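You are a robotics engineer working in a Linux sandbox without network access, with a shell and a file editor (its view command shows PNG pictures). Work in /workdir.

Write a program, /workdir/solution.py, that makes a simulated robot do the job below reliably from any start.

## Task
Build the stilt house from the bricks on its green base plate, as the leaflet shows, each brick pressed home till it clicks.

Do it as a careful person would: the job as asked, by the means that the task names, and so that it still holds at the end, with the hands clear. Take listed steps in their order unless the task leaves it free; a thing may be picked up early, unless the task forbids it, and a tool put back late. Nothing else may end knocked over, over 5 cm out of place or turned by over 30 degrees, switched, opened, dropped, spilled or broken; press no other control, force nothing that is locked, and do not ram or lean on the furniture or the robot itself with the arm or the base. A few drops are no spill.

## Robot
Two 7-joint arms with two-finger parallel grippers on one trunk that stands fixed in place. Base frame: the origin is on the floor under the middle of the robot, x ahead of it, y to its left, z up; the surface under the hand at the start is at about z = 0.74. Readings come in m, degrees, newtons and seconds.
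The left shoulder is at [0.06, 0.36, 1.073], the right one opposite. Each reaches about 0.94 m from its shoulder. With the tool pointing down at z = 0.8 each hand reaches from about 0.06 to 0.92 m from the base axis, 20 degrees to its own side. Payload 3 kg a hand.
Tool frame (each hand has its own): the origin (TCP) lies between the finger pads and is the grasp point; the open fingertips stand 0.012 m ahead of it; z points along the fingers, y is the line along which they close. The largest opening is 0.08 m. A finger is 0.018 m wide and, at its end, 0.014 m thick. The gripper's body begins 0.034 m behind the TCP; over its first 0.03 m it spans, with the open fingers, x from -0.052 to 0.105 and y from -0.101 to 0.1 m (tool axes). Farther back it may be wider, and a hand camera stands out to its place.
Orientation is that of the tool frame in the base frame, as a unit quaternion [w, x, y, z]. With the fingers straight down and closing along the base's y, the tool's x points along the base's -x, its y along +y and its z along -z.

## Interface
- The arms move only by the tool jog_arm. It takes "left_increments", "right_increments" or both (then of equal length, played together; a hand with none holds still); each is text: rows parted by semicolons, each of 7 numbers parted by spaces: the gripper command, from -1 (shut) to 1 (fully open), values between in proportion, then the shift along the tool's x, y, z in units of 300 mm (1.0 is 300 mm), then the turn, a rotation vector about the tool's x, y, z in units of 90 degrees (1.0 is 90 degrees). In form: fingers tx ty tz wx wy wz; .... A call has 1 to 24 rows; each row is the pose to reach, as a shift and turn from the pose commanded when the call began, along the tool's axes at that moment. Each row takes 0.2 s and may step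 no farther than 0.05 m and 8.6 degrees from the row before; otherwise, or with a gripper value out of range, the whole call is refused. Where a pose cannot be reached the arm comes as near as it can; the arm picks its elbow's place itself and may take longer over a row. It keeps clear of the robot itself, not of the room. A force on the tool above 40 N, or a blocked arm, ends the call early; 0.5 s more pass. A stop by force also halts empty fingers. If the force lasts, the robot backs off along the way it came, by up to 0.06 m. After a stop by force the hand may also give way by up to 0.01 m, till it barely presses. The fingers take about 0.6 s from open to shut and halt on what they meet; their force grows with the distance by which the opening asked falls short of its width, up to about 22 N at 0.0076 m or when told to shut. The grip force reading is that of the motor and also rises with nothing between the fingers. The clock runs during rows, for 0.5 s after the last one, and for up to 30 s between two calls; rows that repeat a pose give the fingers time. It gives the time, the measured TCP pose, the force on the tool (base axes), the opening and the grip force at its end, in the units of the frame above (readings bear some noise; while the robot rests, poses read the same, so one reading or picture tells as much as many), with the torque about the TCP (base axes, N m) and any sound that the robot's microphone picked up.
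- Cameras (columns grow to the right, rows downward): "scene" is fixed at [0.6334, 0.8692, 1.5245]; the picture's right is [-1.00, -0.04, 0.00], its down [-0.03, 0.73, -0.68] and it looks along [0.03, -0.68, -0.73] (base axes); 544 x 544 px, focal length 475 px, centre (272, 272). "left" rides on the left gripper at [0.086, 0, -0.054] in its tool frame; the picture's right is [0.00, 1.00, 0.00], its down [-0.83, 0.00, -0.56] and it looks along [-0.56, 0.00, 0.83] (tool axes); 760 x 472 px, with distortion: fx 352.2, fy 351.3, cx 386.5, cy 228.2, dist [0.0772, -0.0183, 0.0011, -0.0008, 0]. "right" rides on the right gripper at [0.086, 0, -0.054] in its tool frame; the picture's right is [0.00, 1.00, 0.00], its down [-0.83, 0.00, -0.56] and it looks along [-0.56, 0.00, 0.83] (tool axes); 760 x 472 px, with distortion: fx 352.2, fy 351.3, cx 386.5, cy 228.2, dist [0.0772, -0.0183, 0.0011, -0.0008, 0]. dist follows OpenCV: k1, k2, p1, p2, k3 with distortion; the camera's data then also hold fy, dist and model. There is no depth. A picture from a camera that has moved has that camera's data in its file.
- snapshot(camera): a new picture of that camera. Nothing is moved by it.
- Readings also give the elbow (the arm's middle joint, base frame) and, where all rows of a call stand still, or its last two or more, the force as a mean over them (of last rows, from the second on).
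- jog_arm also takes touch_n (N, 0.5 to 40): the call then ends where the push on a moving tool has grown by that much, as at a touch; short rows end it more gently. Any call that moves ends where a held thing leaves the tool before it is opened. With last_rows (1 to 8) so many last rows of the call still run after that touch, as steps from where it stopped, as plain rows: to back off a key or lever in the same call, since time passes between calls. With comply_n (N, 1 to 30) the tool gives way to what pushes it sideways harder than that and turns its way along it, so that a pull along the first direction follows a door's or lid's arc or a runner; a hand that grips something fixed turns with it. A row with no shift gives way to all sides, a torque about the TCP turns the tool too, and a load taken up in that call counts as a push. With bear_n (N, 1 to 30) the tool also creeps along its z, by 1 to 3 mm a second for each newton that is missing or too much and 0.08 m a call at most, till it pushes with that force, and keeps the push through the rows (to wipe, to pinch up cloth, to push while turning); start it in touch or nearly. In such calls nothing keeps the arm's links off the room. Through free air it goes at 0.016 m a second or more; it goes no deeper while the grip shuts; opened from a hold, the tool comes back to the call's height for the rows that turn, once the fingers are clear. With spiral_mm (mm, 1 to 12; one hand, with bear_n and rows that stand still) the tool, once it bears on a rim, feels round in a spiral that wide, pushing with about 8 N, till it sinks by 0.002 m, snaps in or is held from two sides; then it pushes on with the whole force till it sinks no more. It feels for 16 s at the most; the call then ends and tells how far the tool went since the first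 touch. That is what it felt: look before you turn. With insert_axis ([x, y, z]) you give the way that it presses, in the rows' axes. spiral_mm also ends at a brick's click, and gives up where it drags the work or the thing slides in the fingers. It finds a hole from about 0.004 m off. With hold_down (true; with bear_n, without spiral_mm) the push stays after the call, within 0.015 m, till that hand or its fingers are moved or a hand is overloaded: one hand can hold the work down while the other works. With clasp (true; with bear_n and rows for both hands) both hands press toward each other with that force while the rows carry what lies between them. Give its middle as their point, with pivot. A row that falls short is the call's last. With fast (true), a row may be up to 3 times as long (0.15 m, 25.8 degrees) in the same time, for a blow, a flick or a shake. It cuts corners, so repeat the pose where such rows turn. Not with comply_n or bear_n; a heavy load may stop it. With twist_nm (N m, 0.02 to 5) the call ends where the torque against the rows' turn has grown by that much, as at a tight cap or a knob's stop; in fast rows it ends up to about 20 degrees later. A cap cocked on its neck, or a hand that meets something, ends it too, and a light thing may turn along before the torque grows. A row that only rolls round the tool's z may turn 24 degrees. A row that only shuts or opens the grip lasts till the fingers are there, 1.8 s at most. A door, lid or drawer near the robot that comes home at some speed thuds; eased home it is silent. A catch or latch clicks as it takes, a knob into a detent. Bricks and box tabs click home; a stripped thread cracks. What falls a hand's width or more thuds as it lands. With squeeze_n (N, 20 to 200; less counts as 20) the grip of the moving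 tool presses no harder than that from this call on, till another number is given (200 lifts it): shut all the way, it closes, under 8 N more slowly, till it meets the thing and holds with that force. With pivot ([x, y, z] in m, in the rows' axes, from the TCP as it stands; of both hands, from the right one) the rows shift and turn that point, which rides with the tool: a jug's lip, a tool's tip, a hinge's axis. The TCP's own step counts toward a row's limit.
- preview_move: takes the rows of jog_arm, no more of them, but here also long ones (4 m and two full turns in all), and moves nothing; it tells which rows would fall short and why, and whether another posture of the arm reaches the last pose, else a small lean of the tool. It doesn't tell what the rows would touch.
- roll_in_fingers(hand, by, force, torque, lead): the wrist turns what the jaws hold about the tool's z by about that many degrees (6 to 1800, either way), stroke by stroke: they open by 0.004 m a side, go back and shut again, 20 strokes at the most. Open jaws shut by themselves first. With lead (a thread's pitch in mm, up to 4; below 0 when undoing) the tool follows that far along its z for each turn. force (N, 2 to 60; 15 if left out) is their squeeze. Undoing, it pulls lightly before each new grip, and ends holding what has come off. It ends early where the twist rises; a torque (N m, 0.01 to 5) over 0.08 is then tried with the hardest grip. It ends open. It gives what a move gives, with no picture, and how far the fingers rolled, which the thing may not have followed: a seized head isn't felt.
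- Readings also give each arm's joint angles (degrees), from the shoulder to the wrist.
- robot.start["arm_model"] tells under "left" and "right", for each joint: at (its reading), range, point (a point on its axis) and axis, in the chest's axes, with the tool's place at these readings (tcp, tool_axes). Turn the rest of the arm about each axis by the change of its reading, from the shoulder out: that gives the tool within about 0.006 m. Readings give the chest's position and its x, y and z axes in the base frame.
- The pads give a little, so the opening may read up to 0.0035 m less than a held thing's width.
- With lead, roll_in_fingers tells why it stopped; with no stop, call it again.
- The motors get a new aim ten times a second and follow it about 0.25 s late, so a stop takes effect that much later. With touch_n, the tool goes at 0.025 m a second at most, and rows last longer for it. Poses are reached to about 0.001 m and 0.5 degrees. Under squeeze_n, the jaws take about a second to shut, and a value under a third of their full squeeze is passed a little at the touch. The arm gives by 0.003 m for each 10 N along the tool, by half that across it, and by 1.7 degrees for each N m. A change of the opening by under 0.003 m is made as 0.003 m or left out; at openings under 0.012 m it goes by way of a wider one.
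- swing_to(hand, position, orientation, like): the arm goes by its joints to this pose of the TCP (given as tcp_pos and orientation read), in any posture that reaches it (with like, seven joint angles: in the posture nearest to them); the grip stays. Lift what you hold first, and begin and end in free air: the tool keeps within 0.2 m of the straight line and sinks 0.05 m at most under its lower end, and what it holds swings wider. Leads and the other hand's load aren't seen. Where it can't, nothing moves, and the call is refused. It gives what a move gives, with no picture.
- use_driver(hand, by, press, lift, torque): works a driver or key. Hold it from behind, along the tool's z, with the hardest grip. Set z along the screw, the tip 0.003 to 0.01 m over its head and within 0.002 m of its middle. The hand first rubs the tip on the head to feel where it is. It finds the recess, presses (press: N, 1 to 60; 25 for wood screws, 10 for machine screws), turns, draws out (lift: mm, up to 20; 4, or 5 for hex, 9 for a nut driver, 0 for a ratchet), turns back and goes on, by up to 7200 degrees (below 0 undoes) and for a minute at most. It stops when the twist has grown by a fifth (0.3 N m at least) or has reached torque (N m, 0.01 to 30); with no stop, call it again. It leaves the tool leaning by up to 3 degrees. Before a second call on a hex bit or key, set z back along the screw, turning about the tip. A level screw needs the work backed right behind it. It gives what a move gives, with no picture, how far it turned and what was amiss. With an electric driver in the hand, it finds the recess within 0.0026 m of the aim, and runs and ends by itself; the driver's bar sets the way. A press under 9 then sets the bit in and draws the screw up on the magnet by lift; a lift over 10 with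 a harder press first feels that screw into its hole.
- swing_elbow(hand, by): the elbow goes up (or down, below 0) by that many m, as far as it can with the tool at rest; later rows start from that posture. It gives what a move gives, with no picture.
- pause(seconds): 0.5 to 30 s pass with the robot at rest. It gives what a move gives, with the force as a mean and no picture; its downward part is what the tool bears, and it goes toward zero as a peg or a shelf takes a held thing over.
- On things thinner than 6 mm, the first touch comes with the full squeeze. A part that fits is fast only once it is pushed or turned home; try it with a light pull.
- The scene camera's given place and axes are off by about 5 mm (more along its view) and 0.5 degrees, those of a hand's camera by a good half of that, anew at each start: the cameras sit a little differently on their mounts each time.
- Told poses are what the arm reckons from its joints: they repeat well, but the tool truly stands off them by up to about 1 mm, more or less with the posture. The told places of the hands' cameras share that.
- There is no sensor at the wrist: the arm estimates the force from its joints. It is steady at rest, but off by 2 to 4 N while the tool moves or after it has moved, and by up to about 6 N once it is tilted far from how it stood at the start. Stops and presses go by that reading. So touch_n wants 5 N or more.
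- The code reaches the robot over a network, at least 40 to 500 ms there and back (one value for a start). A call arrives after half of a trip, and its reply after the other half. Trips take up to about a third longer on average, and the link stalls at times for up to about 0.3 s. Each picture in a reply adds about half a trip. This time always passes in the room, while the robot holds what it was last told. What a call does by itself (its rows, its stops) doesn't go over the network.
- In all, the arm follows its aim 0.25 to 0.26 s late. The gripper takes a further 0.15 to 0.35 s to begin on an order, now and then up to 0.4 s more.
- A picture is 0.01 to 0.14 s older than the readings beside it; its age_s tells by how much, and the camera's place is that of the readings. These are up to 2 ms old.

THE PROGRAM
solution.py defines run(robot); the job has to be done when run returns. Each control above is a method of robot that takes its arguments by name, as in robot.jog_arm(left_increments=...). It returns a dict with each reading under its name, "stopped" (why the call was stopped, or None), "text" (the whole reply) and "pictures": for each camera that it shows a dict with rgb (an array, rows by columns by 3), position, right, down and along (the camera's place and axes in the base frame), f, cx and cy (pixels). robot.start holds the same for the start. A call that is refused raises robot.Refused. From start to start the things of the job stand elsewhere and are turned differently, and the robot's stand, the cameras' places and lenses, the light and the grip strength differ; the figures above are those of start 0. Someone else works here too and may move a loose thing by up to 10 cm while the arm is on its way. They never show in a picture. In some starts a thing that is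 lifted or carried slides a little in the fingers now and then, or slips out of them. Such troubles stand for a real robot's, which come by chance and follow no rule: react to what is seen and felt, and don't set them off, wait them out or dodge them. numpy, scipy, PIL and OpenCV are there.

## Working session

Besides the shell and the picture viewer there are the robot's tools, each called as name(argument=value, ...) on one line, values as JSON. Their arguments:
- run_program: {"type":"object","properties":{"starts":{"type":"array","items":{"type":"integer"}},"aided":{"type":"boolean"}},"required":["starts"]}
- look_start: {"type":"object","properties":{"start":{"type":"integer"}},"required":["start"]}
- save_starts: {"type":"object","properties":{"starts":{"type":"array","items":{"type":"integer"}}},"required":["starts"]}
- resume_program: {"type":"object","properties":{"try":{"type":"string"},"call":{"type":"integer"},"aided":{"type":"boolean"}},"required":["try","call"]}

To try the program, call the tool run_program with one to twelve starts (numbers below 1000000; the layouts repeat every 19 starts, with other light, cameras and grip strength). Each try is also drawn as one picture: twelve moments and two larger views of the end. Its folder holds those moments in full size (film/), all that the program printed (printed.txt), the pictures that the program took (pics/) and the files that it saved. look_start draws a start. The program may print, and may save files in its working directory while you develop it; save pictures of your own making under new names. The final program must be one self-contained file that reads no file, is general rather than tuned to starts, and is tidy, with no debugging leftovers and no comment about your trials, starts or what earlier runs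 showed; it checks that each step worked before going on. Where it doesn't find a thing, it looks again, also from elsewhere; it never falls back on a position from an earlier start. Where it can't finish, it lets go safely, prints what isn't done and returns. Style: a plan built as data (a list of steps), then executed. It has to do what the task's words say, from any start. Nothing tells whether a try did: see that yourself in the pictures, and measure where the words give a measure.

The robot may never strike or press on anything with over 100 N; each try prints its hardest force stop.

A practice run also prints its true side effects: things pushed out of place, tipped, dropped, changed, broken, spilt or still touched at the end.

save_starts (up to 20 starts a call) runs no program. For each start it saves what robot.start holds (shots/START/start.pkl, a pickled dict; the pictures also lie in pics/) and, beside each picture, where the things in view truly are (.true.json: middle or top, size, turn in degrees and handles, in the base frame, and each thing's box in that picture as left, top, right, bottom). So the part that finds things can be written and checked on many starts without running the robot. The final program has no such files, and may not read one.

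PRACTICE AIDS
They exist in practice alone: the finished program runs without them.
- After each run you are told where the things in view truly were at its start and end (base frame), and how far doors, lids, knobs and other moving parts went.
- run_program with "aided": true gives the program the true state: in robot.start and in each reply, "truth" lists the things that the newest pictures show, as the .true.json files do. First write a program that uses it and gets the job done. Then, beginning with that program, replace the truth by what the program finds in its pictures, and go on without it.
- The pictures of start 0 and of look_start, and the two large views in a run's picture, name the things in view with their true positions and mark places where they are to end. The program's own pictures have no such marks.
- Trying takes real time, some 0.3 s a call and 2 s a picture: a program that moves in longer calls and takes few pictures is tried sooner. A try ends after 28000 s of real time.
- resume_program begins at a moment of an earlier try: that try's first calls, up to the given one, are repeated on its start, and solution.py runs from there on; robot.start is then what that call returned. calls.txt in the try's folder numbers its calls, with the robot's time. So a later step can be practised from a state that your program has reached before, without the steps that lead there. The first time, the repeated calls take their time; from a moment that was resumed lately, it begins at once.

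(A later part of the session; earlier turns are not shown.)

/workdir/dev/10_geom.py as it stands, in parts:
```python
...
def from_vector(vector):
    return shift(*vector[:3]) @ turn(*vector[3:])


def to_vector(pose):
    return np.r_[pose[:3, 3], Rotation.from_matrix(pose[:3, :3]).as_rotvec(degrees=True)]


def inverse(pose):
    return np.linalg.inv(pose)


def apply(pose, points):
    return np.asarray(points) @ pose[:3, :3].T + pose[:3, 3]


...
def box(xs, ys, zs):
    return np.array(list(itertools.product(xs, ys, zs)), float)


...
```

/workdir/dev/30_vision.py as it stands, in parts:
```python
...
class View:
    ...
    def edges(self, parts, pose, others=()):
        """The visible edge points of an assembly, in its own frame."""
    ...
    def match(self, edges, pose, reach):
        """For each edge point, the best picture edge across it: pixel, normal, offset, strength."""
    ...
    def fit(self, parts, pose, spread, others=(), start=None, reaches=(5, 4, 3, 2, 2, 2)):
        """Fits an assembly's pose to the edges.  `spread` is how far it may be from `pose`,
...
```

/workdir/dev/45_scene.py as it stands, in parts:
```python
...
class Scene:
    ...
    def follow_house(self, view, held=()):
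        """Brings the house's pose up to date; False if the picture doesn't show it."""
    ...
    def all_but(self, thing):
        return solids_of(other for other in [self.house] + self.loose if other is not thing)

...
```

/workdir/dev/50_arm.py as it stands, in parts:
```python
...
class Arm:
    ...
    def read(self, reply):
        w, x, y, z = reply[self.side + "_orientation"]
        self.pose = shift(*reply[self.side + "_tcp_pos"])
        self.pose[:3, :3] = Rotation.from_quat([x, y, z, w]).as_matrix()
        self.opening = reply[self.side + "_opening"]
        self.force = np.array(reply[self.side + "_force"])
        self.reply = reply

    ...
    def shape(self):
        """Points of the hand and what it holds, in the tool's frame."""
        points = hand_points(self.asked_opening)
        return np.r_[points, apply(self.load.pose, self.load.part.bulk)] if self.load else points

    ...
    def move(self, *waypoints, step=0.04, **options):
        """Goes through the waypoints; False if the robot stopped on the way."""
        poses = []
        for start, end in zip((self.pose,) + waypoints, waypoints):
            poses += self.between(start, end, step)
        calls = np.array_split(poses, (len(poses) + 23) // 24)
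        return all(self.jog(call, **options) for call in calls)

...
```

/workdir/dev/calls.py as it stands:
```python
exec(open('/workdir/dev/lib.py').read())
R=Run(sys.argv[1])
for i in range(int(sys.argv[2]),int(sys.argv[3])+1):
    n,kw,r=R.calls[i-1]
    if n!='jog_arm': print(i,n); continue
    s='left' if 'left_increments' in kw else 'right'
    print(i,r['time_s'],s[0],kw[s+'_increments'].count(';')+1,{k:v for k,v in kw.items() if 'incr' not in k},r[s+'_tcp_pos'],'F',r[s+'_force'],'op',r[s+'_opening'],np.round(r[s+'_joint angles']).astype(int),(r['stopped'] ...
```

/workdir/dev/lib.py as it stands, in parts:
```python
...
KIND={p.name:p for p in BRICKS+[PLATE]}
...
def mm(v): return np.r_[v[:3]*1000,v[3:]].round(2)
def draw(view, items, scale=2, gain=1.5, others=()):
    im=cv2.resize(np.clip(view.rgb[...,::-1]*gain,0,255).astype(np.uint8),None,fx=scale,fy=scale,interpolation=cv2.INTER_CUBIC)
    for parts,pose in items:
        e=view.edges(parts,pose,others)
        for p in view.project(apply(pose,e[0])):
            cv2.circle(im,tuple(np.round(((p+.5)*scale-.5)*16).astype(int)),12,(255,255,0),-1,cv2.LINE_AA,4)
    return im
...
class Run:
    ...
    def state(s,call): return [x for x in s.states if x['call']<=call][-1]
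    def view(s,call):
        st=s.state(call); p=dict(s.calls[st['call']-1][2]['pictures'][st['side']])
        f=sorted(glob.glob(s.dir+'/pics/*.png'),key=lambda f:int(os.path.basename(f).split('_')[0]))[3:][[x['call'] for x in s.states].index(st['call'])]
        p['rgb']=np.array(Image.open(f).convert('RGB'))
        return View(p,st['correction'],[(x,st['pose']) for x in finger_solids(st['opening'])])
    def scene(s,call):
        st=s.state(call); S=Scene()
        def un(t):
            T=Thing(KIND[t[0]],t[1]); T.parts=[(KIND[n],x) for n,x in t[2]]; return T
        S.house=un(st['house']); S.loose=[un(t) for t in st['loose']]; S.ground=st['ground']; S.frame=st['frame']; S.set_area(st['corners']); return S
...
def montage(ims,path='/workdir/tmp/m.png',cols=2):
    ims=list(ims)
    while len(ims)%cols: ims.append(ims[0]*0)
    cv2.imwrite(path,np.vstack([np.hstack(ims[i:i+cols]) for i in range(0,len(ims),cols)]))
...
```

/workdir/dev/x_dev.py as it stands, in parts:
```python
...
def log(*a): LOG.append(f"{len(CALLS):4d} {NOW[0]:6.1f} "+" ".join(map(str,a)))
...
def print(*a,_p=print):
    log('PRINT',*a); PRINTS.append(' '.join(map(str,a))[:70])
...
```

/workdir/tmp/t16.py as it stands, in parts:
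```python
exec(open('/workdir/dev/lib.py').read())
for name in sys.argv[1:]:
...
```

run_program(starts=[1,2,3,4,5,6,8,9], aided=true)

```text
start 1: the program ran to its end; ended at 335 s after 194 calls; force stops 0; side effects: none; picture: runs/012_start1/film.png
truly, at the start (base frame, m): green base plate middle [0.757, -0.073, 0.763], turned -102.0 degrees; brown round brick middle [0.618, -0.393, 0.769], turned 74.0 degrees; brown round brick middle [0.853, 0.272, 0.769], turned -106.0 degrees; brown round brick middle [0.784, 0.283, 0.769], turned -104.0 degrees; brown round brick middle [0.689, -0.362, 0.769], turned -102.0 degrees; orange two-by-six brick middle [0.875, 0.099, 0.769], turned 78.0 degrees; orange two-by-six brick middle [0.642, -0.295, 0.769], turned -105.0 degrees; yellow two-by-six brick middle [0.903, 0.222, 0.769], turned -102.0 degrees; yellow two-by-six brick middle [0.562, -0.344, 0.769], turned 78.0 degrees; red two-by-two sloped brick middle [0.71, -0.299, 0.769], turned 72.0 degrees; red two-by-two sloped brick middle [0.663, -0.204, 0.769], turned -104.0 degrees; white two-by-six brick middle [0.823, 0.174, 0.769], turned -102.0 degrees; white two-by-six brick middle [0.694, 0.192, 0.769], turned -104.0 degrees; red two-by-three sloped brick middle [0.765, 0.216, 0.769], turned -102.0 degrees; red two-by-three sloped brick middle [0.747, 0.132, 0.769], turned 79.0 degrees; red two-by-three sloped brick middle [0.716, 0.292, 0.769], turned -100.0 degrees
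truly, at the end (base frame, m): green base plate middle [0.694, -0.034, 0.763], turned -94.0 degrees; brown round brick middle [0.664, 0.0, 0.776], turned 86.0 degrees; brown round brick middle [0.66, -0.063, 0.776], turned -94.0 degrees; brown round brick middle [0.728, -0.004, 0.776], turned -94.0 degrees; brown round brick middle [0.724, -0.068, 0.776], turned -94.0 degrees; orange two-by-six brick middle [0.877, 0.098, 0.769], turned 80.0 degrees; orange two-by-six brick middle [0.726, -0.036, 0.795], turned -94.0 degrees; yellow two-by-six brick middle [0.903, 0.222, 0.769], turned -102.0 degrees; yellow two-by-six brick middle [0.562, -0.344, 0.769], turned 78.0 degrees; red two-by-two sloped brick middle [0.71, -0.299, 0.769], turned 72.0 degrees; red two-by-two sloped brick middle [0.663, -0.204, 0.769], turned -104.0 degrees; white two-by-six brick middle [0.827, 0.013, 0.769], turned -103.0 degrees; white two-by-six brick middle [0.694, 0.192, 0.769], turned -104.0 degrees; red two-by-three sloped brick middle [0.765, 0.216, 0.769], turned -102.0 degrees; red two-by-three sloped brick middle [0.747, 0.132, 0.769], turned 79.0 degrees; red two-by-three sloped brick middle [0.716, 0.292, 0.769], turned -100.0 degrees
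 194  335.0 END cpu 49 built 5 1 ['Giving up: there is no way to fetch a orange two-by-six brick.  Not do']

start 2: the program ran to its end; ended at 1050 s after 606 calls; force stops 0; side effects: none; picture: runs/012_start2/film.png
truly, at the start (base frame, m): green base plate middle [0.778, -0.035, 0.757], turned -102.0 degrees; brown round brick middle [0.642, -0.357, 0.763], turned 75.0 degrees; brown round brick middle [0.869, 0.311, 0.763], turned -105.0 degrees; brown round brick middle [0.801, 0.321, 0.763], turned -103.0 degrees; brown round brick middle [0.713, -0.325, 0.763], turned -101.0 degrees; orange two-by-six brick middle [0.894, 0.138, 0.763], turned 79.0 degrees; orange two-by-six brick middle [0.665, -0.259, 0.763], turned -104.0 degrees; yellow two-by-six brick middle [0.92, 0.261, 0.763], turned -102.0 degrees; yellow two-by-six brick middle [0.586, -0.309, 0.763], turned 78.0 degrees; red two-by-two sloped brick middle [0.734, -0.262, 0.763], turned 73.0 degrees; red two-by-two sloped brick middle [0.685, -0.167, 0.763], turned -103.0 degrees; white two-by-six brick middle [0.841, 0.212, 0.763], turned -101.0 degrees; white two-by-six brick middle [0.711, 0.229, 0.763], turned -104.0 degrees; red two-by-three sloped brick middle [0.782, 0.254, 0.763], turned -101.0 degrees; red two-by-three sloped brick middle [0.765, 0.17, 0.763], turned 80.0 degrees; red two-by-three sloped brick middle [0.732, 0.329, 0.763], turned -100.0 degrees
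truly, at the end (base frame, m): green base plate middle [0.727, -0.061, 0.757], turned -96.0 degrees; brown round brick middle [0.756, -0.096, 0.77], turned 84.0 degrees; brown round brick middle [0.692, -0.089, 0.77], turned 174.0 degrees; brown round brick middle [0.699, -0.025, 0.77], turned -96.0 degrees; brown round brick middle [0.762, -0.032, 0.77], turned -96.0 degrees; orange two-by-six brick middle [0.695, -0.057, 0.789], turned 84.0 degrees; orange two-by-six brick middle [0.759, -0.064, 0.789], turned -96.0 degrees; yellow two-by-six brick middle [0.724, -0.093, 0.808], turned 174.0 degrees; yellow two-by-six brick middle [0.731, -0.029, 0.808], turned 174.0 degrees; red two-by-two sloped brick middle [0.731, -0.029, 0.827], turned 84.0 degrees; red two-by-two sloped brick middle [0.724, -0.093, 0.827], turned -96.0 degrees; white two-by-six brick middle [0.695, -0.057, 0.827], turned -96.0 degrees; white two-by-six brick middle [0.759, -0.064, 0.827], turned -96.0 degrees; red two-by-three sloped brick middle [0.698, -0.033, 0.846], turned 84.0 degrees; red two-by-three sloped brick middle [0.756, -0.088, 0.846], turned -96.0 degrees; red two-by-three sloped brick middle [0.693, -0.081, 0.846], turned -96.0 degrees
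 606 1050.3 END cpu 146 built 17 0 []

start 3: the program ran to its end; ended at 961 s after 594 calls; force stops 0; side effects: none; picture: runs/012_start3/film.png
truly, at the start (base frame, m): green base plate middle [0.769, 0.104, 0.751], turned -91.0 degrees; brown round brick middle [0.695, -0.238, 0.757], turned 85.0 degrees; brown round brick middle [0.795, 0.461, 0.757], turned -94.0 degrees; brown round brick middle [0.726, 0.458, 0.757], turned -93.0 degrees; brown round brick middle [0.758, -0.194, 0.757], turned -91.0 degrees; orange two-by-six brick middle [0.851, 0.295, 0.757], turned 89.0 degrees; orange two-by-six brick middle [0.699, -0.137, 0.757], turned -94.0 degrees; yellow two-by-six brick middle [0.854, 0.421, 0.757], turned -91.0 degrees; yellow two-by-six brick middle [0.63, -0.201, 0.757], turned 89.0 degrees; red two-by-two sloped brick middle [0.767, -0.128, 0.757], turned 84.0 degrees; red two-by-two sloped brick middle [0.702, -0.043, 0.757], turned -93.0 degrees; white two-by-six brick middle [0.785, 0.358, 0.757], turned -91.0 degrees; white two-by-six brick middle [0.655, 0.351, 0.757], turned -93.0 degrees; red two-by-three sloped brick middle [0.72, 0.389, 0.757], turned -91.0 degrees; red two-by-three sloped brick middle [0.719, 0.303, 0.757], turned 90.0 degrees; red two-by-three sloped brick middle [0.657, 0.453, 0.757], turned -89.0 degrees
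truly, at the end (base frame, m): green base plate middle [0.754, 0.11, 0.751], turned -91.0 degrees; brown round brick middle [0.722, 0.078, 0.764], turned 89.0 degrees; brown round brick middle [0.787, 0.141, 0.764], turned -91.0 degrees; brown round brick middle [0.723, 0.142, 0.764], turned -91.0 degrees; orange two-by-six brick middle [0.722, 0.11, 0.783], turned 89.0 degrees; orange two-by-six brick middle [0.786, 0.109, 0.783], turned -91.0 degrees; yellow two-by-six brick middle [0.754, 0.078, 0.802], turned 179.0 degrees; yellow two-by-six brick middle [0.755, 0.142, 0.802], turned -1.0 degrees; red two-by-two sloped brick middle [0.754, 0.078, 0.821], turned -91.0 degrees; red two-by-two sloped brick middle [0.755, 0.142, 0.821], turned 89.0 degrees; white two-by-six brick middle [0.786, 0.109, 0.821], turned -91.0 degrees; white two-by-six brick middle [0.722, 0.11, 0.821], turned -91.0 degrees; red two-by-three sloped brick middle [0.786, 0.085, 0.84], turned -91.0 degrees; red two-by-three sloped brick middle [0.787, 0.133, 0.84], turned 89.0 degrees; red two-by-three sloped brick middle [0.723, 0.134, 0.84], turned 89.0 degrees; red two-by-three sloped brick middle [0.722, 0.086, 0.84], turned -91.0 degrees
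 594  960.6 END cpu 132 built 17 0 []

start 4: the program ran to its end; ended at 900 s after 581 calls; force stops 1, the hardest at 40 N; side effects: none; picture: runs/012_start4/film.png
truly, at the start (base frame, m): green base plate middle [0.76, 0.122, 0.763], turned -89.0 degrees; brown round brick middle [0.697, -0.221, 0.769], turned 87.0 degrees; brown round brick middle [0.773, 0.48, 0.769], turned -92.0 degrees; brown round brick middle [0.705, 0.475, 0.769], turned -91.0 degrees; brown round brick middle [0.759, -0.175, 0.769], turned -89.0 degrees; orange two-by-six brick middle [0.835, 0.317, 0.769], turned 91.0 degrees; orange two-by-six brick middle [0.698, -0.12, 0.769], turned -92.0 degrees; yellow two-by-six brick middle [0.834, 0.443, 0.769], turned -89.0 degrees; yellow two-by-six brick middle [0.632, -0.187, 0.769], turned 91.0 degrees; red two-by-two sloped brick middle [0.766, -0.109, 0.769], turned 86.0 degrees; red two-by-two sloped brick middle [0.698, -0.027, 0.769], turned -91.0 degrees; white two-by-six brick middle [0.768, 0.378, 0.769], turned -89.0 degrees; white two-by-six brick middle [0.637, 0.366, 0.769], turned -91.0 degrees; red two-by-three sloped brick middle [0.701, 0.406, 0.769], turned -89.0 degrees; red two-by-three sloped brick middle [0.703, 0.32, 0.769], turned 92.0 degrees; red two-by-three sloped brick middle [0.636, 0.468, 0.769], turned -87.0 degrees
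truly, at the end (base frame, m): green base plate middle [0.762, 0.122, 0.763], turned -88.0 degrees; brown round brick middle [0.731, 0.089, 0.776], turned 92.0 degrees; brown round brick middle [0.729, 0.153, 0.776], turned -88.0 degrees; orange two-by-six brick middle [0.73, 0.121, 0.795], turned -88.0 degrees; yellow two-by-six brick middle [0.761, 0.154, 0.814], turned -178.0 degrees; yellow two-by-six brick middle [0.763, 0.09, 0.814], turned -178.0 degrees; red two-by-two sloped brick middle [0.763, 0.09, 0.833], turned -88.0 degrees; red two-by-two sloped brick middle [0.761, 0.154, 0.833], turned 92.0 degrees; white two-by-six brick middle [0.794, 0.123, 0.833], turned -88.0 degrees; white two-by-six brick middle [0.73, 0.121, 0.833], turned -88.0 degrees; red two-by-three sloped brick middle [0.794, 0.099, 0.853], turned -88.0 degrees; red two-by-three sloped brick middle [0.793, 0.147, 0.853], turned 92.0 degrees; red two-by-three sloped brick middle [0.729, 0.145, 0.853], turned 92.0 degrees; red two-by-three sloped brick middle [0.73, 0.097, 0.853], turned -88.0 degrees; brown two-by-six brick middle [0.762, 0.122, 0.872], turned -178.0 degrees; tea towel middle [0.91, -0.461, 0.767], its own corners [[0.945, -0.379, 0.757], [1.018, -0.507, 0.754], [0.887, -0.488, 0.795], [0.85, -0.355, 0.748]], 27% lying open
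 581  899.7 END cpu 92 built 17 0 []

start 5: the program ran to its end; ended at 971 s after 678 calls; force stops 0; side effects: none; picture: runs/012_start5/film.png
truly, at the start (base frame, m): green base plate middle [0.735, 0.185, 0.755], turned -83.0 degrees; brown round brick middle [0.709, -0.164, 0.762], turned 93.0 degrees; brown round brick middle [0.711, 0.542, 0.762], turned -86.0 degrees; brown round brick middle [0.643, 0.53, 0.762], turned -85.0 degrees; brown round brick middle [0.765, -0.111, 0.762], turned -83.0 degrees; orange two-by-six brick middle [0.789, 0.386, 0.762], turned 97.0 degrees; orange two-by-six brick middle [0.699, -0.063, 0.762], turned -86.0 degrees; yellow two-by-six brick middle [0.775, 0.511, 0.762], turned -83.0 degrees; yellow two-by-six brick middle [0.64, -0.136, 0.762], turned 97.0 degrees; red two-by-two sloped brick middle [0.765, -0.045, 0.762], turned 92.0 degrees; red two-by-two sloped brick middle [0.688, 0.03, 0.762], turned -85.0 degrees; white two-by-six brick middle [0.716, 0.439, 0.762], turned -83.0 degrees; white two-by-six brick middle [0.587, 0.414, 0.762], turned -85.0 degrees; red two-by-three sloped brick middle [0.647, 0.46, 0.762], turned -83.0 degrees; red two-by-three sloped brick middle [0.657, 0.375, 0.762], turned 98.0 degrees; red two-by-three sloped brick middle [0.575, 0.515, 0.762], turned -81.0 degrees
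truly, at the end (base frame, m): green base plate middle [0.748, 0.181, 0.755], turned -83.0 degrees; brown round brick middle [0.721, 0.146, 0.768], turned 97.0 degrees; brown round brick middle [0.776, 0.217, 0.768], turned -83.0 degrees; brown round brick middle [0.713, 0.209, 0.768], turned -83.0 degrees; orange two-by-six brick middle [0.78, 0.185, 0.787], turned 97.0 degrees; orange two-by-six brick middle [0.717, 0.177, 0.787], turned -83.0 degrees; yellow two-by-six brick middle [0.744, 0.213, 0.806], turned -173.0 degrees; yellow two-by-six brick middle [0.752, 0.15, 0.806], turned -173.0 degrees; red two-by-two sloped brick middle [0.752, 0.15, 0.826], turned -83.0 degrees; red two-by-two sloped brick middle [0.744, 0.213, 0.826], turned 97.0 degrees; white two-by-six brick middle [0.78, 0.185, 0.826], turned -83.0 degrees; white two-by-six brick middle [0.717, 0.177, 0.826], turned -83.0 degrees; red two-by-three sloped brick middle [0.783, 0.162, 0.845], turned -83.0 degrees; red two-by-three sloped brick middle [0.777, 0.209, 0.845], turned 97.0 degrees; red two-by-three sloped brick middle [0.714, 0.201, 0.845], turned 97.0 degrees; red two-by-three sloped brick middle [0.72, 0.154, 0.845], turned -83.0 degrees
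 678  970.9 END cpu 115 built 17 2 ["the red two-by-two sloped brick doesn't go home; looking again"]

start 6: the program ran to its end; ended at 386 s after 191 calls; force stops 0; side effects: none; picture: runs/012_start6/film.png
truly, at the start (base frame, m): green base plate middle [0.752, -0.048, 0.755], turned -103.0 degrees; brown round brick middle [0.611, -0.368, 0.762], turned 74.0 degrees; brown round brick middle [0.85, 0.296, 0.762], turned -106.0 degrees; brown round brick middle [0.782, 0.307, 0.762], turned -104.0 degrees; brown round brick middle [0.683, -0.337, 0.762], turned -102.0 degrees; orange two-by-six brick middle [0.872, 0.123, 0.762], turned 78.0 degrees; orange two-by-six brick middle [0.636, -0.27, 0.762], turned -105.0 degrees; yellow two-by-six brick middle [0.9, 0.245, 0.762], turned -103.0 degrees; yellow two-by-six brick middle [0.556, -0.319, 0.762], turned 77.0 degrees; red two-by-two sloped brick middle [0.704, -0.275, 0.762], turned 72.0 degrees; red two-by-two sloped brick middle [0.657, -0.179, 0.762], turned -104.0 degrees; white two-by-six brick middle [0.82, 0.198, 0.762], turned -102.0 degrees; white two-by-six brick middle [0.691, 0.217, 0.762], turned -105.0 degrees; red two-by-three sloped brick middle [0.762, 0.241, 0.762], turned -102.0 degrees; red two-by-three sloped brick middle [0.743, 0.157, 0.762], turned 79.0 degrees; red two-by-three sloped brick middle [0.713, 0.317, 0.762], turned -101.0 degrees
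truly, at the end (base frame, m): green base plate middle [0.695, -0.017, 0.755], turned -108.0 degrees; brown round brick middle [0.675, 0.023, 0.768], turned 72.0 degrees; brown round brick middle [0.655, -0.038, 0.768], turned -108.0 degrees; brown round brick middle [0.735, 0.004, 0.768], turned -108.0 degrees; brown round brick middle [0.716, -0.057, 0.768], turned -108.0 degrees; orange two-by-six brick middle [0.872, 0.123, 0.762], turned 78.0 degrees; orange two-by-six brick middle [0.726, -0.027, 0.787], turned -108.0 degrees; yellow two-by-six brick middle [0.9, 0.245, 0.762], turned -103.0 degrees; yellow two-by-six brick middle [0.556, -0.319, 0.762], turned 77.0 degrees; red two-by-two sloped brick middle [0.704, -0.275, 0.762], turned 72.0 degrees; red two-by-two sloped brick middle [0.657, -0.179, 0.762], turned -104.0 degrees; white two-by-six brick middle [0.839, 0.275, 0.762], turned -103.0 degrees; white two-by-six brick middle [0.691, 0.217, 0.762], turned -105.0 degrees; red two-by-three sloped brick middle [0.762, 0.241, 0.762], turned -102.0 degrees; red two-by-three sloped brick middle [0.743, 0.157, 0.762], turned 79.0 degrees; red two-by-three sloped brick middle [0.713, 0.317, 0.762], turned -101.0 degrees
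 191  385.9 END cpu 56 built 5 2 ['Giving up: there is no way to fetch a orange two-by-six brick.  Not do']

start 8: the program ran to its end; ended at 985 s after 568 calls; force stops 0; side effects: none; picture: runs/012_start8/film.png
truly, at the start (base frame, m): green base plate middle [0.766, 0.123, 0.759], turned -89.0 degrees; brown round brick middle [0.703, -0.22, 0.766], turned 87.0 degrees; brown round brick middle [0.781, 0.481, 0.766], turned -93.0 degrees; brown round brick middle [0.712, 0.476, 0.766], turned -91.0 degrees; brown round brick middle [0.765, -0.174, 0.766], turned -89.0 degrees; orange two-by-six brick middle [0.842, 0.318, 0.766], turned 91.0 degrees; orange two-by-six brick middle [0.704, -0.119, 0.766], turned -92.0 degrees; yellow two-by-six brick middle [0.841, 0.443, 0.766], turned -89.0 degrees; yellow two-by-six brick middle [0.638, -0.185, 0.766], turned 91.0 degrees; red two-by-two sloped brick middle [0.772, -0.108, 0.766], turned 86.0 degrees; red two-by-two sloped brick middle [0.704, -0.026, 0.766], turned -91.0 degrees; white two-by-six brick middle [0.775, 0.378, 0.766], turned -89.0 degrees; white two-by-six brick middle [0.644, 0.367, 0.766], turned -91.0 degrees; red two-by-three sloped brick middle [0.708, 0.407, 0.766], turned -89.0 degrees; red two-by-three sloped brick middle [0.71, 0.321, 0.766], turned 92.0 degrees; red two-by-three sloped brick middle [0.643, 0.469, 0.766], turned -87.0 degrees
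truly, at the end (base frame, m): green base plate middle [0.692, 0.118, 0.759], turned -87.0 degrees; brown round brick middle [0.662, 0.084, 0.772], turned 93.0 degrees; brown round brick middle [0.722, 0.152, 0.772], turned 93.0 degrees; brown round brick middle [0.658, 0.148, 0.772], turned -87.0 degrees; orange two-by-six brick middle [0.723, 0.12, 0.791], turned 93.0 degrees; orange two-by-six brick middle [0.66, 0.116, 0.791], turned -87.0 degrees; yellow two-by-six brick middle [0.69, 0.15, 0.81], turned -177.0 degrees; yellow two-by-six brick middle [0.693, 0.086, 0.81], turned -177.0 degrees; red two-by-two sloped brick middle [0.693, 0.086, 0.83], turned -87.0 degrees; red two-by-two sloped brick middle [0.69, 0.15, 0.83], turned 93.0 degrees; white two-by-six brick middle [0.66, 0.116, 0.83], turned -87.0 degrees; white two-by-six brick middle [0.724, 0.12, 0.83], turned -87.0 degrees; red two-by-three sloped brick middle [0.725, 0.096, 0.849], turned -87.0 degrees; red two-by-three sloped brick middle [0.722, 0.144, 0.849], turned 94.0 degrees; red two-by-three sloped brick middle [0.658, 0.14, 0.849], turned 94.0 degrees; red two-by-three sloped brick middle [0.661, 0.092, 0.849], turned -87.0 degrees
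 568  984.5 END cpu 74 built 17 1 ['the house is not where it was; looking again']

start 9: the program ran to its end; ended at 1069 s after 542 calls; force stops 0; side effects: none; picture: runs/012_start9/film.png
truly, at the start (base frame, m): green base plate middle [0.751, 0.248, 0.761], turned -79.0 degrees; brown round brick middle [0.749, -0.101, 0.767], turned 97.0 degrees; brown round brick middle [0.702, 0.603, 0.767], turned -83.0 degrees; brown round brick middle [0.636, 0.586, 0.767], turned -81.0 degrees; brown round brick middle [0.802, -0.045, 0.767], turned -79.0 degrees; orange two-by-six brick middle [0.792, 0.453, 0.767], turned 101.0 degrees; orange two-by-six brick middle [0.732, -0.002, 0.767], turned -82.0 degrees; yellow two-by-six brick middle [0.768, 0.576, 0.767], turned -79.0 degrees; yellow two-by-six brick middle [0.678, -0.078, 0.767], turned 101.0 degrees; red two-by-two sloped brick middle [0.797, 0.021, 0.767], turned 96.0 degrees; red two-by-two sloped brick middle [0.716, 0.091, 0.767], turned -81.0 degrees; white two-by-six brick middle [0.714, 0.501, 0.767], turned -79.0 degrees; white two-by-six brick middle [0.588, 0.467, 0.767], turned -81.0 degrees; red two-by-three sloped brick middle [0.644, 0.517, 0.767], turned -79.0 degrees; red two-by-three sloped brick middle [0.661, 0.433, 0.767], turned 102.0 degrees; red two-by-three sloped brick middle [0.569, 0.567, 0.767], turned -77.0 degrees
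truly, at the end (base frame, m): green base plate middle [0.751, 0.246, 0.761], turned -80.0 degrees; brown round brick middle [0.714, 0.272, 0.774], turned 100.0 degrees; brown round brick middle [0.788, 0.22, 0.774], turned -80.0 degrees; brown round brick middle [0.725, 0.209, 0.774], turned -80.0 degrees; orange two-by-six brick middle [0.782, 0.252, 0.793], turned 100.0 degrees; orange two-by-six brick middle [0.719, 0.241, 0.793], turned -80.0 degrees; yellow two-by-six brick middle [0.745, 0.278, 0.812], turned -170.0 degrees; yellow two-by-six brick middle [0.756, 0.215, 0.812], turned -170.0 degrees; red two-by-two sloped brick middle [0.756, 0.215, 0.832], turned -80.0 degrees; red two-by-two sloped brick middle [0.745, 0.278, 0.832], turned 100.0 degrees; white two-by-six brick middle [0.782, 0.252, 0.832], turned -80.0 degrees; white two-by-six brick middle [0.719, 0.241, 0.832], turned -80.0 degrees; red two-by-three sloped brick middle [0.787, 0.228, 0.851], turned -80.0 degrees; red two-by-three sloped brick middle [0.778, 0.275, 0.851], turned 100.0 degrees; red two-by-three sloped brick middle [0.715, 0.264, 0.851], turned 100.0 degrees; red two-by-three sloped brick middle [0.723, 0.217, 0.851], turned -80.0 degrees
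 542 1068.7 END cpu 99 built 17 0 []
```

```bash
cd /workdir; cat > dev/digest.sh <<'E'
#!/bin/bash
# notable lines of runs
for r in "$@"; do for d in /workdir/runs/$r; do echo "== $(basename $d) $(tail -1 $d/log.txt | cut -c1-60)"; grep -E "PRINT|Trace|press False|!" $d/log.txt | grep -v TOUCH | cut -c1-${W:-170}; done; done
E
chmod +x dev/digest.sh; dev/digest.sh '012*'; for n in 1 6; do grep -E "MOVE (drag|relay)" runs/012_start$n/log.txt | cut -c1-170; done; grep -B4 -A4 "above 40\|force on the tool" runs/012_start4/log.txt | cut -c1-200
```

```text
== 012_start1  194  335.0 END cpu 49 built 5
 193  326.9 PRINT Giving up: there is no way to fetch a orange two-by-six brick.  Not done: 12 steps
== 012_start2  606 1050.3 END cpu 146 built 17
== 012_start3  594  960.6 END cpu 132 built 17
== 012_start4  581  899.7 END cpu 92 built 17
 408  649.5    ! stopped in row 3 (left hand): the force on the tool passed its limit at 40 N (the readings are from after the stop) ['heard: click'] [0.794, 0.1245, 0.84
== 012_start5  678  970.9 END cpu 115 built 17
 333  497.1 PRINT the red two-by-two sloped brick doesn't go home; looking again
 398  567.0 PRINT the red two-by-two sloped brick doesn't go home; looking again
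== 012_start6  191  385.9 END cpu 56 built 5
 185  369.4 PRINT the white two-by-six brick is not where it was; looking again
 190  379.7 PRINT Giving up: there is no way to fetch a orange two-by-six brick.  Not done: 12 steps
== 012_start8  568  984.5 END cpu 74 built 17
  42  103.2 PRINT the house is not where it was; looking again
== 012_start9  542 1068.7 END cpu 99 built 17
  34   66.5 MOVE drag left grb100 (0.7569,-0.0737,0.7572 y-102.5 l0.1) -> (0.6893,-0.0264,0.7572 y-102.5 l0.1) tilt 25 wrist [70, 70] slack [45, 125]
 119  201.7 MOVE relay left brr4 (0.8544,0.2720,0.7566 y-15.7 l0.0) -> (0.8303,0.2771,0.7576 y-12.5 l0.0) tilt 15 wrist [-111, -108] slack [45, 68]
 181  294.6 MOVE drag left whb12 (0.8233,0.1736,0.7575 y77.8 l0.2) -> (0.8233,0.0086,0.7575 y77.8 l0.2) tilt 25 wrist [9, 23] slack [78, 29]
  34   79.1 MOVE drag left grb100 (0.7521,-0.0477,0.7501 y-102.7 l0.1) -> (0.6936,-0.0139,0.7501 y-102.7 l0.1) tilt 15 wrist [65, 65] slack [37, 103]
 120  245.2 MOVE relay left brr4 (0.8501,0.2974,0.7485 y-16.1 l0.1) -> (0.8240,0.2904,0.7498 y-12.7 l0.0) tilt 15 wrist [-81, -76] slack [38, 60]
 181  357.1 MOVE relay left whb12 (0.8189,0.1984,0.7504 y77.6 l0.1) -> (0.8199,0.2183,0.7498 y77.3 l0.0) tilt 0 wrist [135, 133] slack [25, 28]
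 382  617.7   update 1.5s seen 2 loose 7 missing [] new [] gone []
 387  627.8   sight whb12 rel [-0.34 -0.02 29.03 -0.04  0.22  0.1 ] tool [-0.33  0.03] aside 0.37 dH [-0.23  0.14 -0.22] dP [ 0.31  0.12 -0.23  0.02] [0.96, 0.96, 0.97]
 397  637.9   sight whb12 rel [-0.19 -1.25  4.29  0.1  -0.04  0.09] tool [-0.17  1.24] aside 1.34 dH [0.21 0.06 0.04] dP [-0.15 -0.27  0.17  0.02] [0.95, 0.95, 0.92]
 403  643.0   sight whb12 rel [ 0.25  0.01  3.65  0.05 -0.01 -0.02] tool [ 0.26 -0.01] aside 0.26 dH [ 0.09 -0.2   0.07] dP [0.37 0.06 0.14 0.14] [0.96, 0.96, 0.92]
 408  649.5    ! stopped in row 3 (left hand): the force on the tool passed its limit at 40 N (the readings are from after the stop) ['heard: click'] [0.794, 0.1245, 0.8405] [0.0, 0.0, 2.1] 0.0308
 408  649.5   press True 8/-0.1 14/-0.3 18/-0.4 23/-0.7 2*/-3.5 drift [ 0.2  -0.29  3.5   0.16 -0.16  0.  ]
 410  650.6   sight whb12 rel [ 0.21  0.09  0.13  0.04 -0.07 -0.09] tool [ 0.21 -0.09] aside 0.29 dH [-0.26  0.18  0.17] dP [ 0.19  0.01 -0.15  0.01] [0.92, 0.92, 0.91]
 412  653.3 MOVE attach left whb12 (0.6366,0.3667,0.7577 y89.0 l0.0) -> (0.7303,0.1216,0.8212 y92.2 l0.1) tilt 0 wrist [-47, -23] slack [223, 95]
 415  657.7   update 1.8s seen 2 loose 6 missing [] new [] gone []
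```

```bash
cd /workdir && awk '$1>=268 && $1<=440' runs/012_start5/log.txt | grep -v update | sed 's/ tool \[[^]]*\]//; s/  */ /g' | cut -c1-170 | head -40; python3 dev/calls.py 012_start5 283 302
```

```text
 268 420.6 MOVE relay left res2 (0.6883,0.0295,0.7506 y-84.9 l0.2) -> (0.6896,0.0255,0.7497 y-128.3 l0.0) tilt 0 wrist [-12, -55] slack [90, 87]
 277 437.5 MOVE attach left res2 (0.6896,0.0255,0.7497 y-128.3 l0.0) -> (0.7385,0.2129,0.8147 y96.9 l0.1) tilt 0 wrist [125, -26] slack [87, 112]
 286 455.1 sight res2 rel [-0.01 0.58 31.23 -0.18 0.22 -0.21] aside 0.64 dH [ 0.56 -1.12 -0.44] dP [-0.02 0.54 -0.15 -0.04] [0.87, 0.88, 0.9]
 291 459.9 sight res2 rel [ 1.08 0.12 3.87 0.08 -2.56 -0.25] aside 1.08 dH [ 0.34 -0.46 2.64] dP [-0.15 -0.11 0.31 -0.05] [0.79, 0.93, 0.92]
 299 467.2 sight res2 rel [-0.31 -0.65 5.24 -0.22 -0.47 0.11] aside 0.76 dH [-0.09 0.28 0.38] dP [-0.36 -0.46 -0.21 0.01] [0.92, 0.92, 0.9, 0.93]
 309 476.2 sight res2 rel [-0.5 -1.09 5.24 -0.3 -0.5 -0.19] aside 1.26 dH [-0.29 -0.01 0.02] dP [0.15 0.25 0.03 0.03] [0.9, 0.9, 0.9]
 319 485.0 sight res2 rel [ 0.02 -0.33 5.16 -0.17 -0.12 0.27] aside 0.39 dH [-0.08 -0.27 -0.01] dP [ 0.05 0.08 0.16 -0.01] [0.91, 0.91, 0.93]
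 327 492.0 sight res2 rel [ 0.06 -0.05 5.23 0.04 -0.36 0.38] aside 0.2 dH [-0.05 0.16 0.17] dP [ 0.07 0.03 -0.03 -0. ] [0.91, 0.91, 0.93]
 332 496.1 sight res2 rel [ 0.02 -0.33 5.28 -0.06 0.22 -0.07] aside 0.35 dH [-0. -0.05 0.13] dP [-0.1 -0.06 -0.09 0.02] [0.89, 0.9, 0.9, 0.9]
 333 497.1 SETBACK in make the red two-by-two sloped brick doesn't go home
 333 497.1 PRINT the red two-by-two sloped brick doesn't go home; looking again
 340 508.1 MOVE attach left res2 (0.7312,0.2937,0.7487 y97.3 l0.0) -> (0.7384,0.2131,0.8145 y97.0 l0.3) tilt 0 wrist [-32, -26] slack [125, 111]
 348 522.6 sight res2 rel [ 0.04 0.57 29.54 0.5 0.11 -0.22] aside 0.61 dH [ 0.19 -0.83 -0.58] dP [ 0.37 0.39 0.18 -0.18] [0.84, 0.87, 0.92]
 358 532.3 sight res2 rel [ 0.99 -0. 4.04 0.15 -2.85 0.37] aside 1.0 dH [ 0.53 -0.23 2.68] dP [-0.53 0.47 0.1 -0.02] [0.78, 0.91, 0.92]
 364 537.2 sight res2 rel [-0.59 -0.87 5.08 -0.19 -0.2 -0.27] aside 1.14 dH [-0.71 -0.01 0.19] dP [ 0.13 -0.12 0.14 0.28] [0.93, 0.92, 0.93]
 374 545.9 sight res2 rel [-0.48 -0.35 5.18 0.17 -0.08 -0.4 ] aside 0.73 dH [0.04 0.23 0.17] dP [-0.1 -0.01 -0.32 -0.01] [0.94, 0.94, 0.93]
 379 550.2 sight res2 rel [-0.43 -0.3 5.08 -0.37 -0.29 0.36] aside 0.65 dH [ 0.18 -0.2 -0.05] dP [ 0.02 -0.06 0.41 -0.02] [0.92, 0.92, 0.9, 0.9]
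 389 559.0 sight res2 rel [-0.57 -0.07 5.17 -0.12 -0.35 -0.03] aside 0.59 dH [-0.03 0.03 0.1 ] dP [-0.05 0.1 -0.14 0.01] [0.93, 0.93, 0.91]
 397 566.0 sight res2 rel [-0.1 -0.62 5.17 -0.08 -0.11 0.25] aside 0.69 dH [ 0.14 -0.05 0.06] dP [-0.07 -0.05 0.05 0.01] [0.9, 0.89, 0.92]
 398 567.0 SETBACK in make the red two-by-two sloped brick doesn't go home
 398 567.0 PRINT the red two-by-two sloped brick doesn't go home; looking again
 405 577.3 MOVE attach left res2 (0.7303,0.2935,0.7486 y97.1 l0.0) -> (0.7385,0.2134,0.8146 y97.2 l0.3) tilt 0 wrist [-32, -26] slack [126, 111]
 413 593.3 sight res2 rel [ 0.13 0.89 30.94 0.5 -0.07 0.15] aside 0.93 dH [ 0.17 -1.16 -0.5 ] dP [ 0.21 0.62 0.21 -0.21] [0.85, 0.87, 0.9]
 418 597.8 sight res2 rel [ 0.36 0.11 3.66 -0.09 -0.27 -0.33] aside 0.47 dH [ 0.25 -0.24 0.33] dP [ 0.26 -0.24 0.05 0.01] [0.91, 0.9, 0.91]
 423 603.8 press True 7/-0.4 9/-2.6 14*/-3.1 18/-3.1 1/-3.1 drift [ 0.12 -0.3 3.1 0.26 -0.23 -0. ]
 425 604.8 sight res2 rel [ 0.45 0.12 0.3 0.24 -2.08 -0.27] aside 0.48 dH [-0.52 0.33 2.06] dP [-0.13 -0.26 -0.06 0.02] [0.95, 0.94, 0.92]
 427 607.4 MOVE relay right res2 (0.7661,-0.0475,0.7490 y92.9 l0.1) -> (0.7318,-0.0293,0.7497 y51.7 l0.0) tilt 0 wrist [24, -20] slack [28, 51]
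 437 629.4 MOVE attach left res2 (0.7318,-0.0293,0.7497 y51.7 l0.0) -> (0.7464,0.1499,0.8147 y-83.0 l0.1) tilt 0 wrist [127, -21] slack [24, 89]
283 449.7 l 3 {} [0.6896, 0.0264, 0.7686] F [-0.9, 0.3, 0.1] op 0.0309 [34 53 -8 84  9 44 75] 
284 454.1 l 19 {} [0.7387, 0.2127, 0.8637] F [0.5, 0.6, -0.1] op 0.0309 [ -1  41  15  92 -14  49 -63] 
285 pause
286 snapshot
287 456.1 l 1 {} [0.739, 0.2121, 0.8609] F [0.8, -0.7, -0.4] op 0.0309 [  0  41  15  91 -14  50 -62] 
288 457.5 l 1 {'touch_n': 9} [0.7392, 0.2126, 0.8387] F [0.2, 0.8, 0.7] op 0.0309 [  0  43  15  92 -14  47 -63] 
289 458.9 l 4 {'touch_n': 9} [0.7394, 0.2127, 0.836] F [-1.5, 1.1, 3.9] op 0.0309 [  0  44  15  92 -14  47 -63] 
290 pause
291 snapshot
292 460.9 l 1 {} [0.7393, 0.212, 0.8415] F [-1.1, -0.8, -0.1] op 0.0309 [  0  43  15  92 -14  47 -63] 
293 461.8 l 1 {'touch_n': 9} [0.7399, 0.2136, 0.8379] F [-0.1, 1.3, 0.2] op 0.0309 [ -2  43  16  92 -13  46 -65] 
294 462.8 l 2 {} [0.7397, 0.2119, 0.838] F [1.3, 0.6, 0.1] op 0.0309 [ -2  43  16  92 -13  46 -64] 
295 463.7 l 2 {} [0.7397, 0.2119, 0.8379] F [1.2, 0.6, 0.1] op 0.0309 [ -2  43  16  92 -13  46 -64] 
296 464.7 l 2 {} [0.7393, 0.2124, 0.8382] F [-1.2, 0.0, 0.6] op 0.0309 [ -2  43  16  93 -13  45 -64] 
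297 466.1 l 4 {'touch_n': 9} [0.7396, 0.2124, 0.8375] F [-2.0, 0.6, 6.2] op 0.0309 [ -2  43  16  93 -13  45 -64] 
298 pause
299 snapshot
300 468.2 l 1 {} [0.7393, 0.2123, 0.841] F [0.0, -0.2, 0.5] op 0.0309 [ -2  43  16  93 -13  45 -64] 
301 469.0 l 1 {'touch_n': 9} [0.7389, 0.2133, 0.8382] F [1.6, 0.5, 0.5] op 0.0309 [ -2  43  16  93 -13  45 -64] 
302 469.9 l 2 {} [0.739, 0.2124, 0.8383] F [0.1, 1.6, 0.2] op 0.0309 [ -2  43  16  93 -12  45 -64] 
```

```bash
cd /workdir && export OMP_NUM_THREADS=1 && cat > dev/held.py <<'E'
exec(open('/workdir/dev/lib.py').read())
ims=[]
for a in sys.argv[1:]:
    if '_' in a: R=Run(a); continue
    c=int(a); s=R.state(c); v=R.view(c); part=KIND[s['load'][0]]
    nxt=R.states[R.states.index(s)+1] if False else None
    S=R.scene(c); near=s['pose']@s['load'][1]; S.follow_house(v,[(part,near)])
    p=S.house.pose@s['seat']@from_vector(np.r_[s['rel'][:3]/1000,s['rel'][3:]])
    raw=cv2.resize(np.clip(v.rgb[...,::-1]*1.5,0,255).astype(np.uint8),None,fx=2,fy=2,interpolation=cv2.INTER_CUBIC)
    ims+=[raw[440:,500:1050],draw(v,[(part.alone,p)])[440:,500:1050]]
montage(ims)
E
python3 dev/held.py 012_start5 291 425
```

```text
(no output)
```

View /workdir/tmp/m.png

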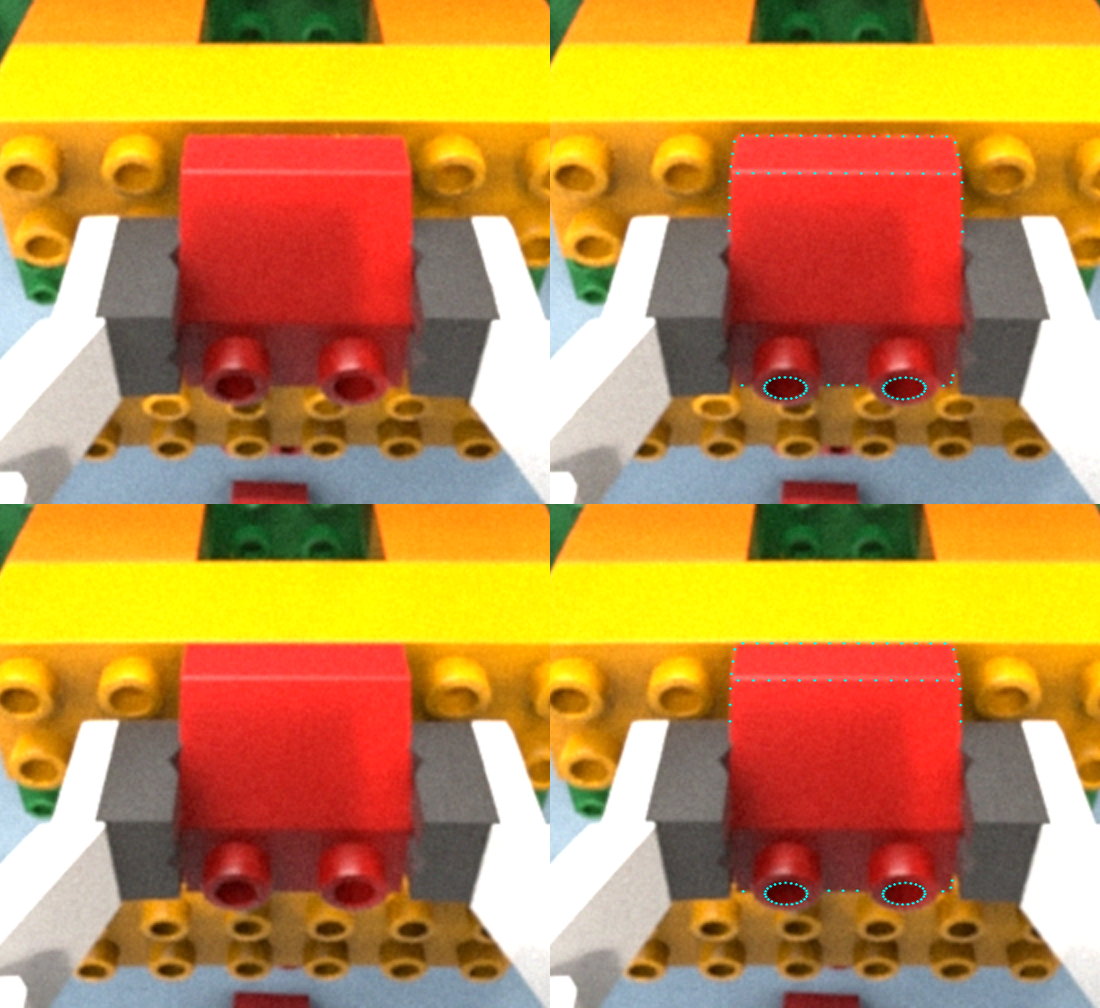

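```bash
cd /workdir && export OMP_NUM_THREADS=1 && cat > tmp/t17.py <<'E'
exec(open('/workdir/dev/lib.py').read())
# collect seated sights
D=[]
for name in sys.argv[2:]:
  R=Run(name); first=None
  for i,s in enumerate(R.states):
    if 'seat' not in s: first=None; continue
    if first is None: first=s
    if s['rel'][2]<1.2:
        v=R.view(s['call']); S=R.scene(s['call']); part=KIND[s['load'][0]]
        S.follow_house(v,[(part,s['pose']@s['load'][1])])
        D.append(dict(run=name,call=s['call'],first=first['call'],part=part.name,nominal=first['load'][1],true=inverse(s['pose'])@S.house.pose@s['seat'],tool=s['pose']))
pickle.dump(D,open(sys.argv[1],'wb'))
E
(python3 tmp/t17.py tmp/seatA.pkl 010_start0 010_start7 012_start2 012_start3 & python3 tmp/t17.py tmp/seatB.pkl 012_start4 012_start5 012_start8 012_start9; wait)
cat > tmp/t18.py <<'E'
exec(open('/workdir/dev/lib.py').read())
D=pickle.load(open('tmp/seatA.pkl','rb'))+pickle.load(open('tmp/seatB.pkl','rb'))
RR={n:Run(n) for n in {d['run'] for d in D}}
from collections import defaultdict
out=defaultdict(list)
for d in D:
    part=KIND[d['part']]; v=RR[d['run']].view(d['call'])
    key=(part.form+str(round(part.half[0]/.008)), int(np.sign(d['nominal'][0,0])) if part.form=='slope' else 0)
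    row=[]
    for sp in ([0.002,0.002,0.0004,.3,.3,2],[0.003]*3+[3]*3):
        f=v.fit(part.alone,d['tool']@d['nominal'],sp)
        e=inverse(d['tool'])@f.pose; r=mm(to_vector(e@inverse(d['true']))); t=(e-d['true'])[:3,3]*1000
        row+=[t[0],t[1],t[2],r[4],f.support]
    row+=[(d['nominal']-d['true'])[2,3]*1000,mm(to_vector(d['nominal']@inverse(d['true'])))[4]]
    out[key].append(row)
np.set_printoptions(precision=2)
for k,x in sorted(out.items()): x=np.array(x); print(k,len(x),'\n  mean',x.mean(0),'\n  std ',x.std(0),x[:,4].min().round(2))
E
python3 tmp/t18.py
```

```text
('block6', 0) 56 
  mean [ 0.15  0.02 -0.26  0.    0.92  0.16  0.02 -0.28 -0.01  0.92 -0.06 -0.1 ] 
  std  [0.21 0.12 0.41 0.27 0.12 0.21 0.12 0.44 0.34 0.12 0.74 0.31] 0.31
('round2', 0) 32 
  mean [-0.51 -0.02  0.18 -0.02  0.89 -0.47 -0.01  0.09 -0.23  0.89  0.64  0.19] 
  std  [0.3  0.06 0.22 0.23 0.06 0.23 0.09 0.19 0.22 0.05 0.6  0.44] 0.79
('slope2', -1) 12 
  mean [-0.34 -0.05 -0.01 -0.26  0.95 -0.21 -0.07 -0.21 -0.56  0.94  0.34 -0.35] 
  std  [0.17 0.07 0.16 0.41 0.04 0.23 0.15 0.41 0.92 0.06 0.39 0.45] 0.87
('slope2', 1) 4 
  mean [-0.37  0.04  0.04 -0.32  0.94  0.06  0.03 -0.16  0.39  0.94  0.54 -0.48] 
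  std  [0.21 0.04 0.16 0.66 0.05 0.09 0.04 0.09 0.69 0.05 0.31 0.62] 0.86
('slope3', -1) 21 
  mean [-0.22  0.11  0.2  -0.17  0.77  0.01  0.11  0.04 -0.16  0.78  0.82  0.14] 
  std  [0.2  0.28 0.5  0.13 0.18 0.59 0.28 0.23 0.39 0.16 0.76 0.29] 0.26
('slope3', 1) 11 
  mean [-0.53 -0.04  0.55 -0.48  0.78  0.66 -0.03 -0.12  1.11  0.87  0.78 -0.97] 
  std  [0.54 0.18 0.75 0.35 0.22 0.9  0.13 0.6  0.89 0.2  0.8  0.46] 0.12
```

```bash
cd /workdir && export OMP_NUM_THREADS=1 && cat > tmp/t19.py <<'E'
exec(open('/workdir/dev/lib.py').read())
D=pickle.load(open('tmp/seatA.pkl','rb'))+pickle.load(open('tmp/seatB.pkl','rb'))
RR={n:Run(n) for n in {d['run'] for d in D}}
from collections import defaultdict
out=defaultdict(lambda:defaultdict(list))
for d in D:
    part=KIND[d['part']]; v=RR[d['run']].view(d['call'])
    key=(part.form+str(round(part.half[0]/.008)), int(np.sign(d['nominal'][0,0])) if part.form=='slope' else 0)
    pose=d['tool']@d['true']; e=v.edges(part.alone,pose)
    px,ac,off,st=v.match(e,pose,4)
    q=e[0]@d['true'][:3,:3].T; t=e[1]@d['true'][:3,:3].T   # tool axes
    loc=defaultdict(list)
    for i in range(len(q)):
        if st[i]<.3 or abs(ac[i,1])<.8: continue
        name=('hole','near' if ac[i,1]<0 else 'far', round(q[i,0]/.016-.5)*16+8 if part.form!='slope' else 0) if e[2][i] else ('edge',round(q[i,0]*250)*4 if part.form!='round' else int(np.sign(q[i,0])),round(e[0][i,2]*1000))
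        loc[name].append(off[i]*np.sign(ac[i,1]))
    for n,x in loc.items(): out[key][n].append(np.median(x))
for k,x in sorted(out.items()):
    print(k,'; '.join(f"{' '.join(map(str,n))}: {np.median(y):.1f}±{np.std(y):.1f}" for n,y in sorted(x.items(),key=str) if len(y)>3))
E
python3 tmp/t19.py
```

```text
('block6', 0) edge -48 19: 0.3±0.3; edge 48 0: 0.1±0.4; edge 48 19: 0.9±0.9; hole far -24: 0.2±0.4; hole far -40: -0.1±0.7; hole far -8: 0.4±0.5; hole far 24: -0.2±0.5; hole far 40: 0.0±0.6; hole far 8: -0.1±0.5; hole near -24: 0.4±0.5; hole near -40: 0.6±0.3; hole near -8: 0.2±0.5; hole near 24: 0.2±0.4; hole near 40: 0.1±0.5; hole near 8: 0.2±0.4
('round2', 0) edge -1 19: -0.0±0.3; edge 1 0: 1.0±0.2; edge 1 19: 0.0±1.1; hole far -8: 0.9±1.1; hole far 8: 0.3±0.4; hole near -8: 0.5±0.3; hole near 8: 0.4±0.3
('slope2', -1) edge 0 19: -0.6±0.3; edge 16 0: 1.0±0.4; edge 16 19: 0.7±0.2; hole far 0: 0.4±0.8; hole near 0: 0.3±0.3
('slope2', 1) edge -16 19: 0.5±0.5; edge 16 0: 0.8±0.3; edge 16 7: 1.5±1.1; hole far 0: 0.4±0.2; hole near 0: 0.6±0.4
('slope3', -1) edge -24 7: 0.6±0.1; edge 24 0: 0.8±0.6; edge 24 19: 0.5±0.7; hole far 0: -0.2±0.4; hole near 0: 0.0±0.3
('slope3', 1) edge -24 19: -0.3±0.3; edge 24 0: 0.5±0.2; edge 24 7: 1.1±0.6; hole far 0: 0.7±0.5; hole near 0: -0.1±0.4
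```

```bash
cd /workdir && export OMP_NUM_THREADS=1 && cat >> dev/lib.py <<'E'
BGR={'red':(0,0,220),'brown':(30,60,110),'orange':(0,130,255),'yellow':(0,220,240),'white':(255,255,255),'green':(60,160,40)}
def plan_view(S,move=None,k=900):
    im=np.full((int(.6*k),int(1.2*k),3),120,np.uint8)
    def px(p): p=np.atleast_2d(p); return np.round(np.c_[(0.7-p[:,1])*k,(1.05-p[:,0])*k]).astype(np.int32)
    cv2.polylines(im,[cv2.convexHull(px(apply(S.frame,box(*S.corners.T,[0]))))],True,(200,160,90))
    for y in (.36,-.36): cv2.circle(im,tuple(px([.06,y])[0].tolist()),int(.789*k),(0,0,0))
    for part,pose in S.all_but(None): cv2.fillConvexPoly(im,cv2.convexHull(px(apply(pose,part.corners))),BGR[part.colour])
    if move:
        for p in px(move.swept[move.swept[:,2]<S.ground+.025]): im[min(max(p[1],0),im.shape[0]-1),min(max(p[0],0),im.shape[1]-1)]=(255,0,255)
    return im
def arms_of(R):
    class Rb: start=R.start
    return [Arm(Rb,x) for x in ('left','right')]
E
cat > tmp/t20.py <<'E'
exec(open('/workdir/dev/lib.py').read())
montage([plan_view(Run('012_start1').scene(180)),plan_view(Run('012_start6').scene(190))],cols=1)
E
python3 tmp/t20.py
```

```text
(no output)
```

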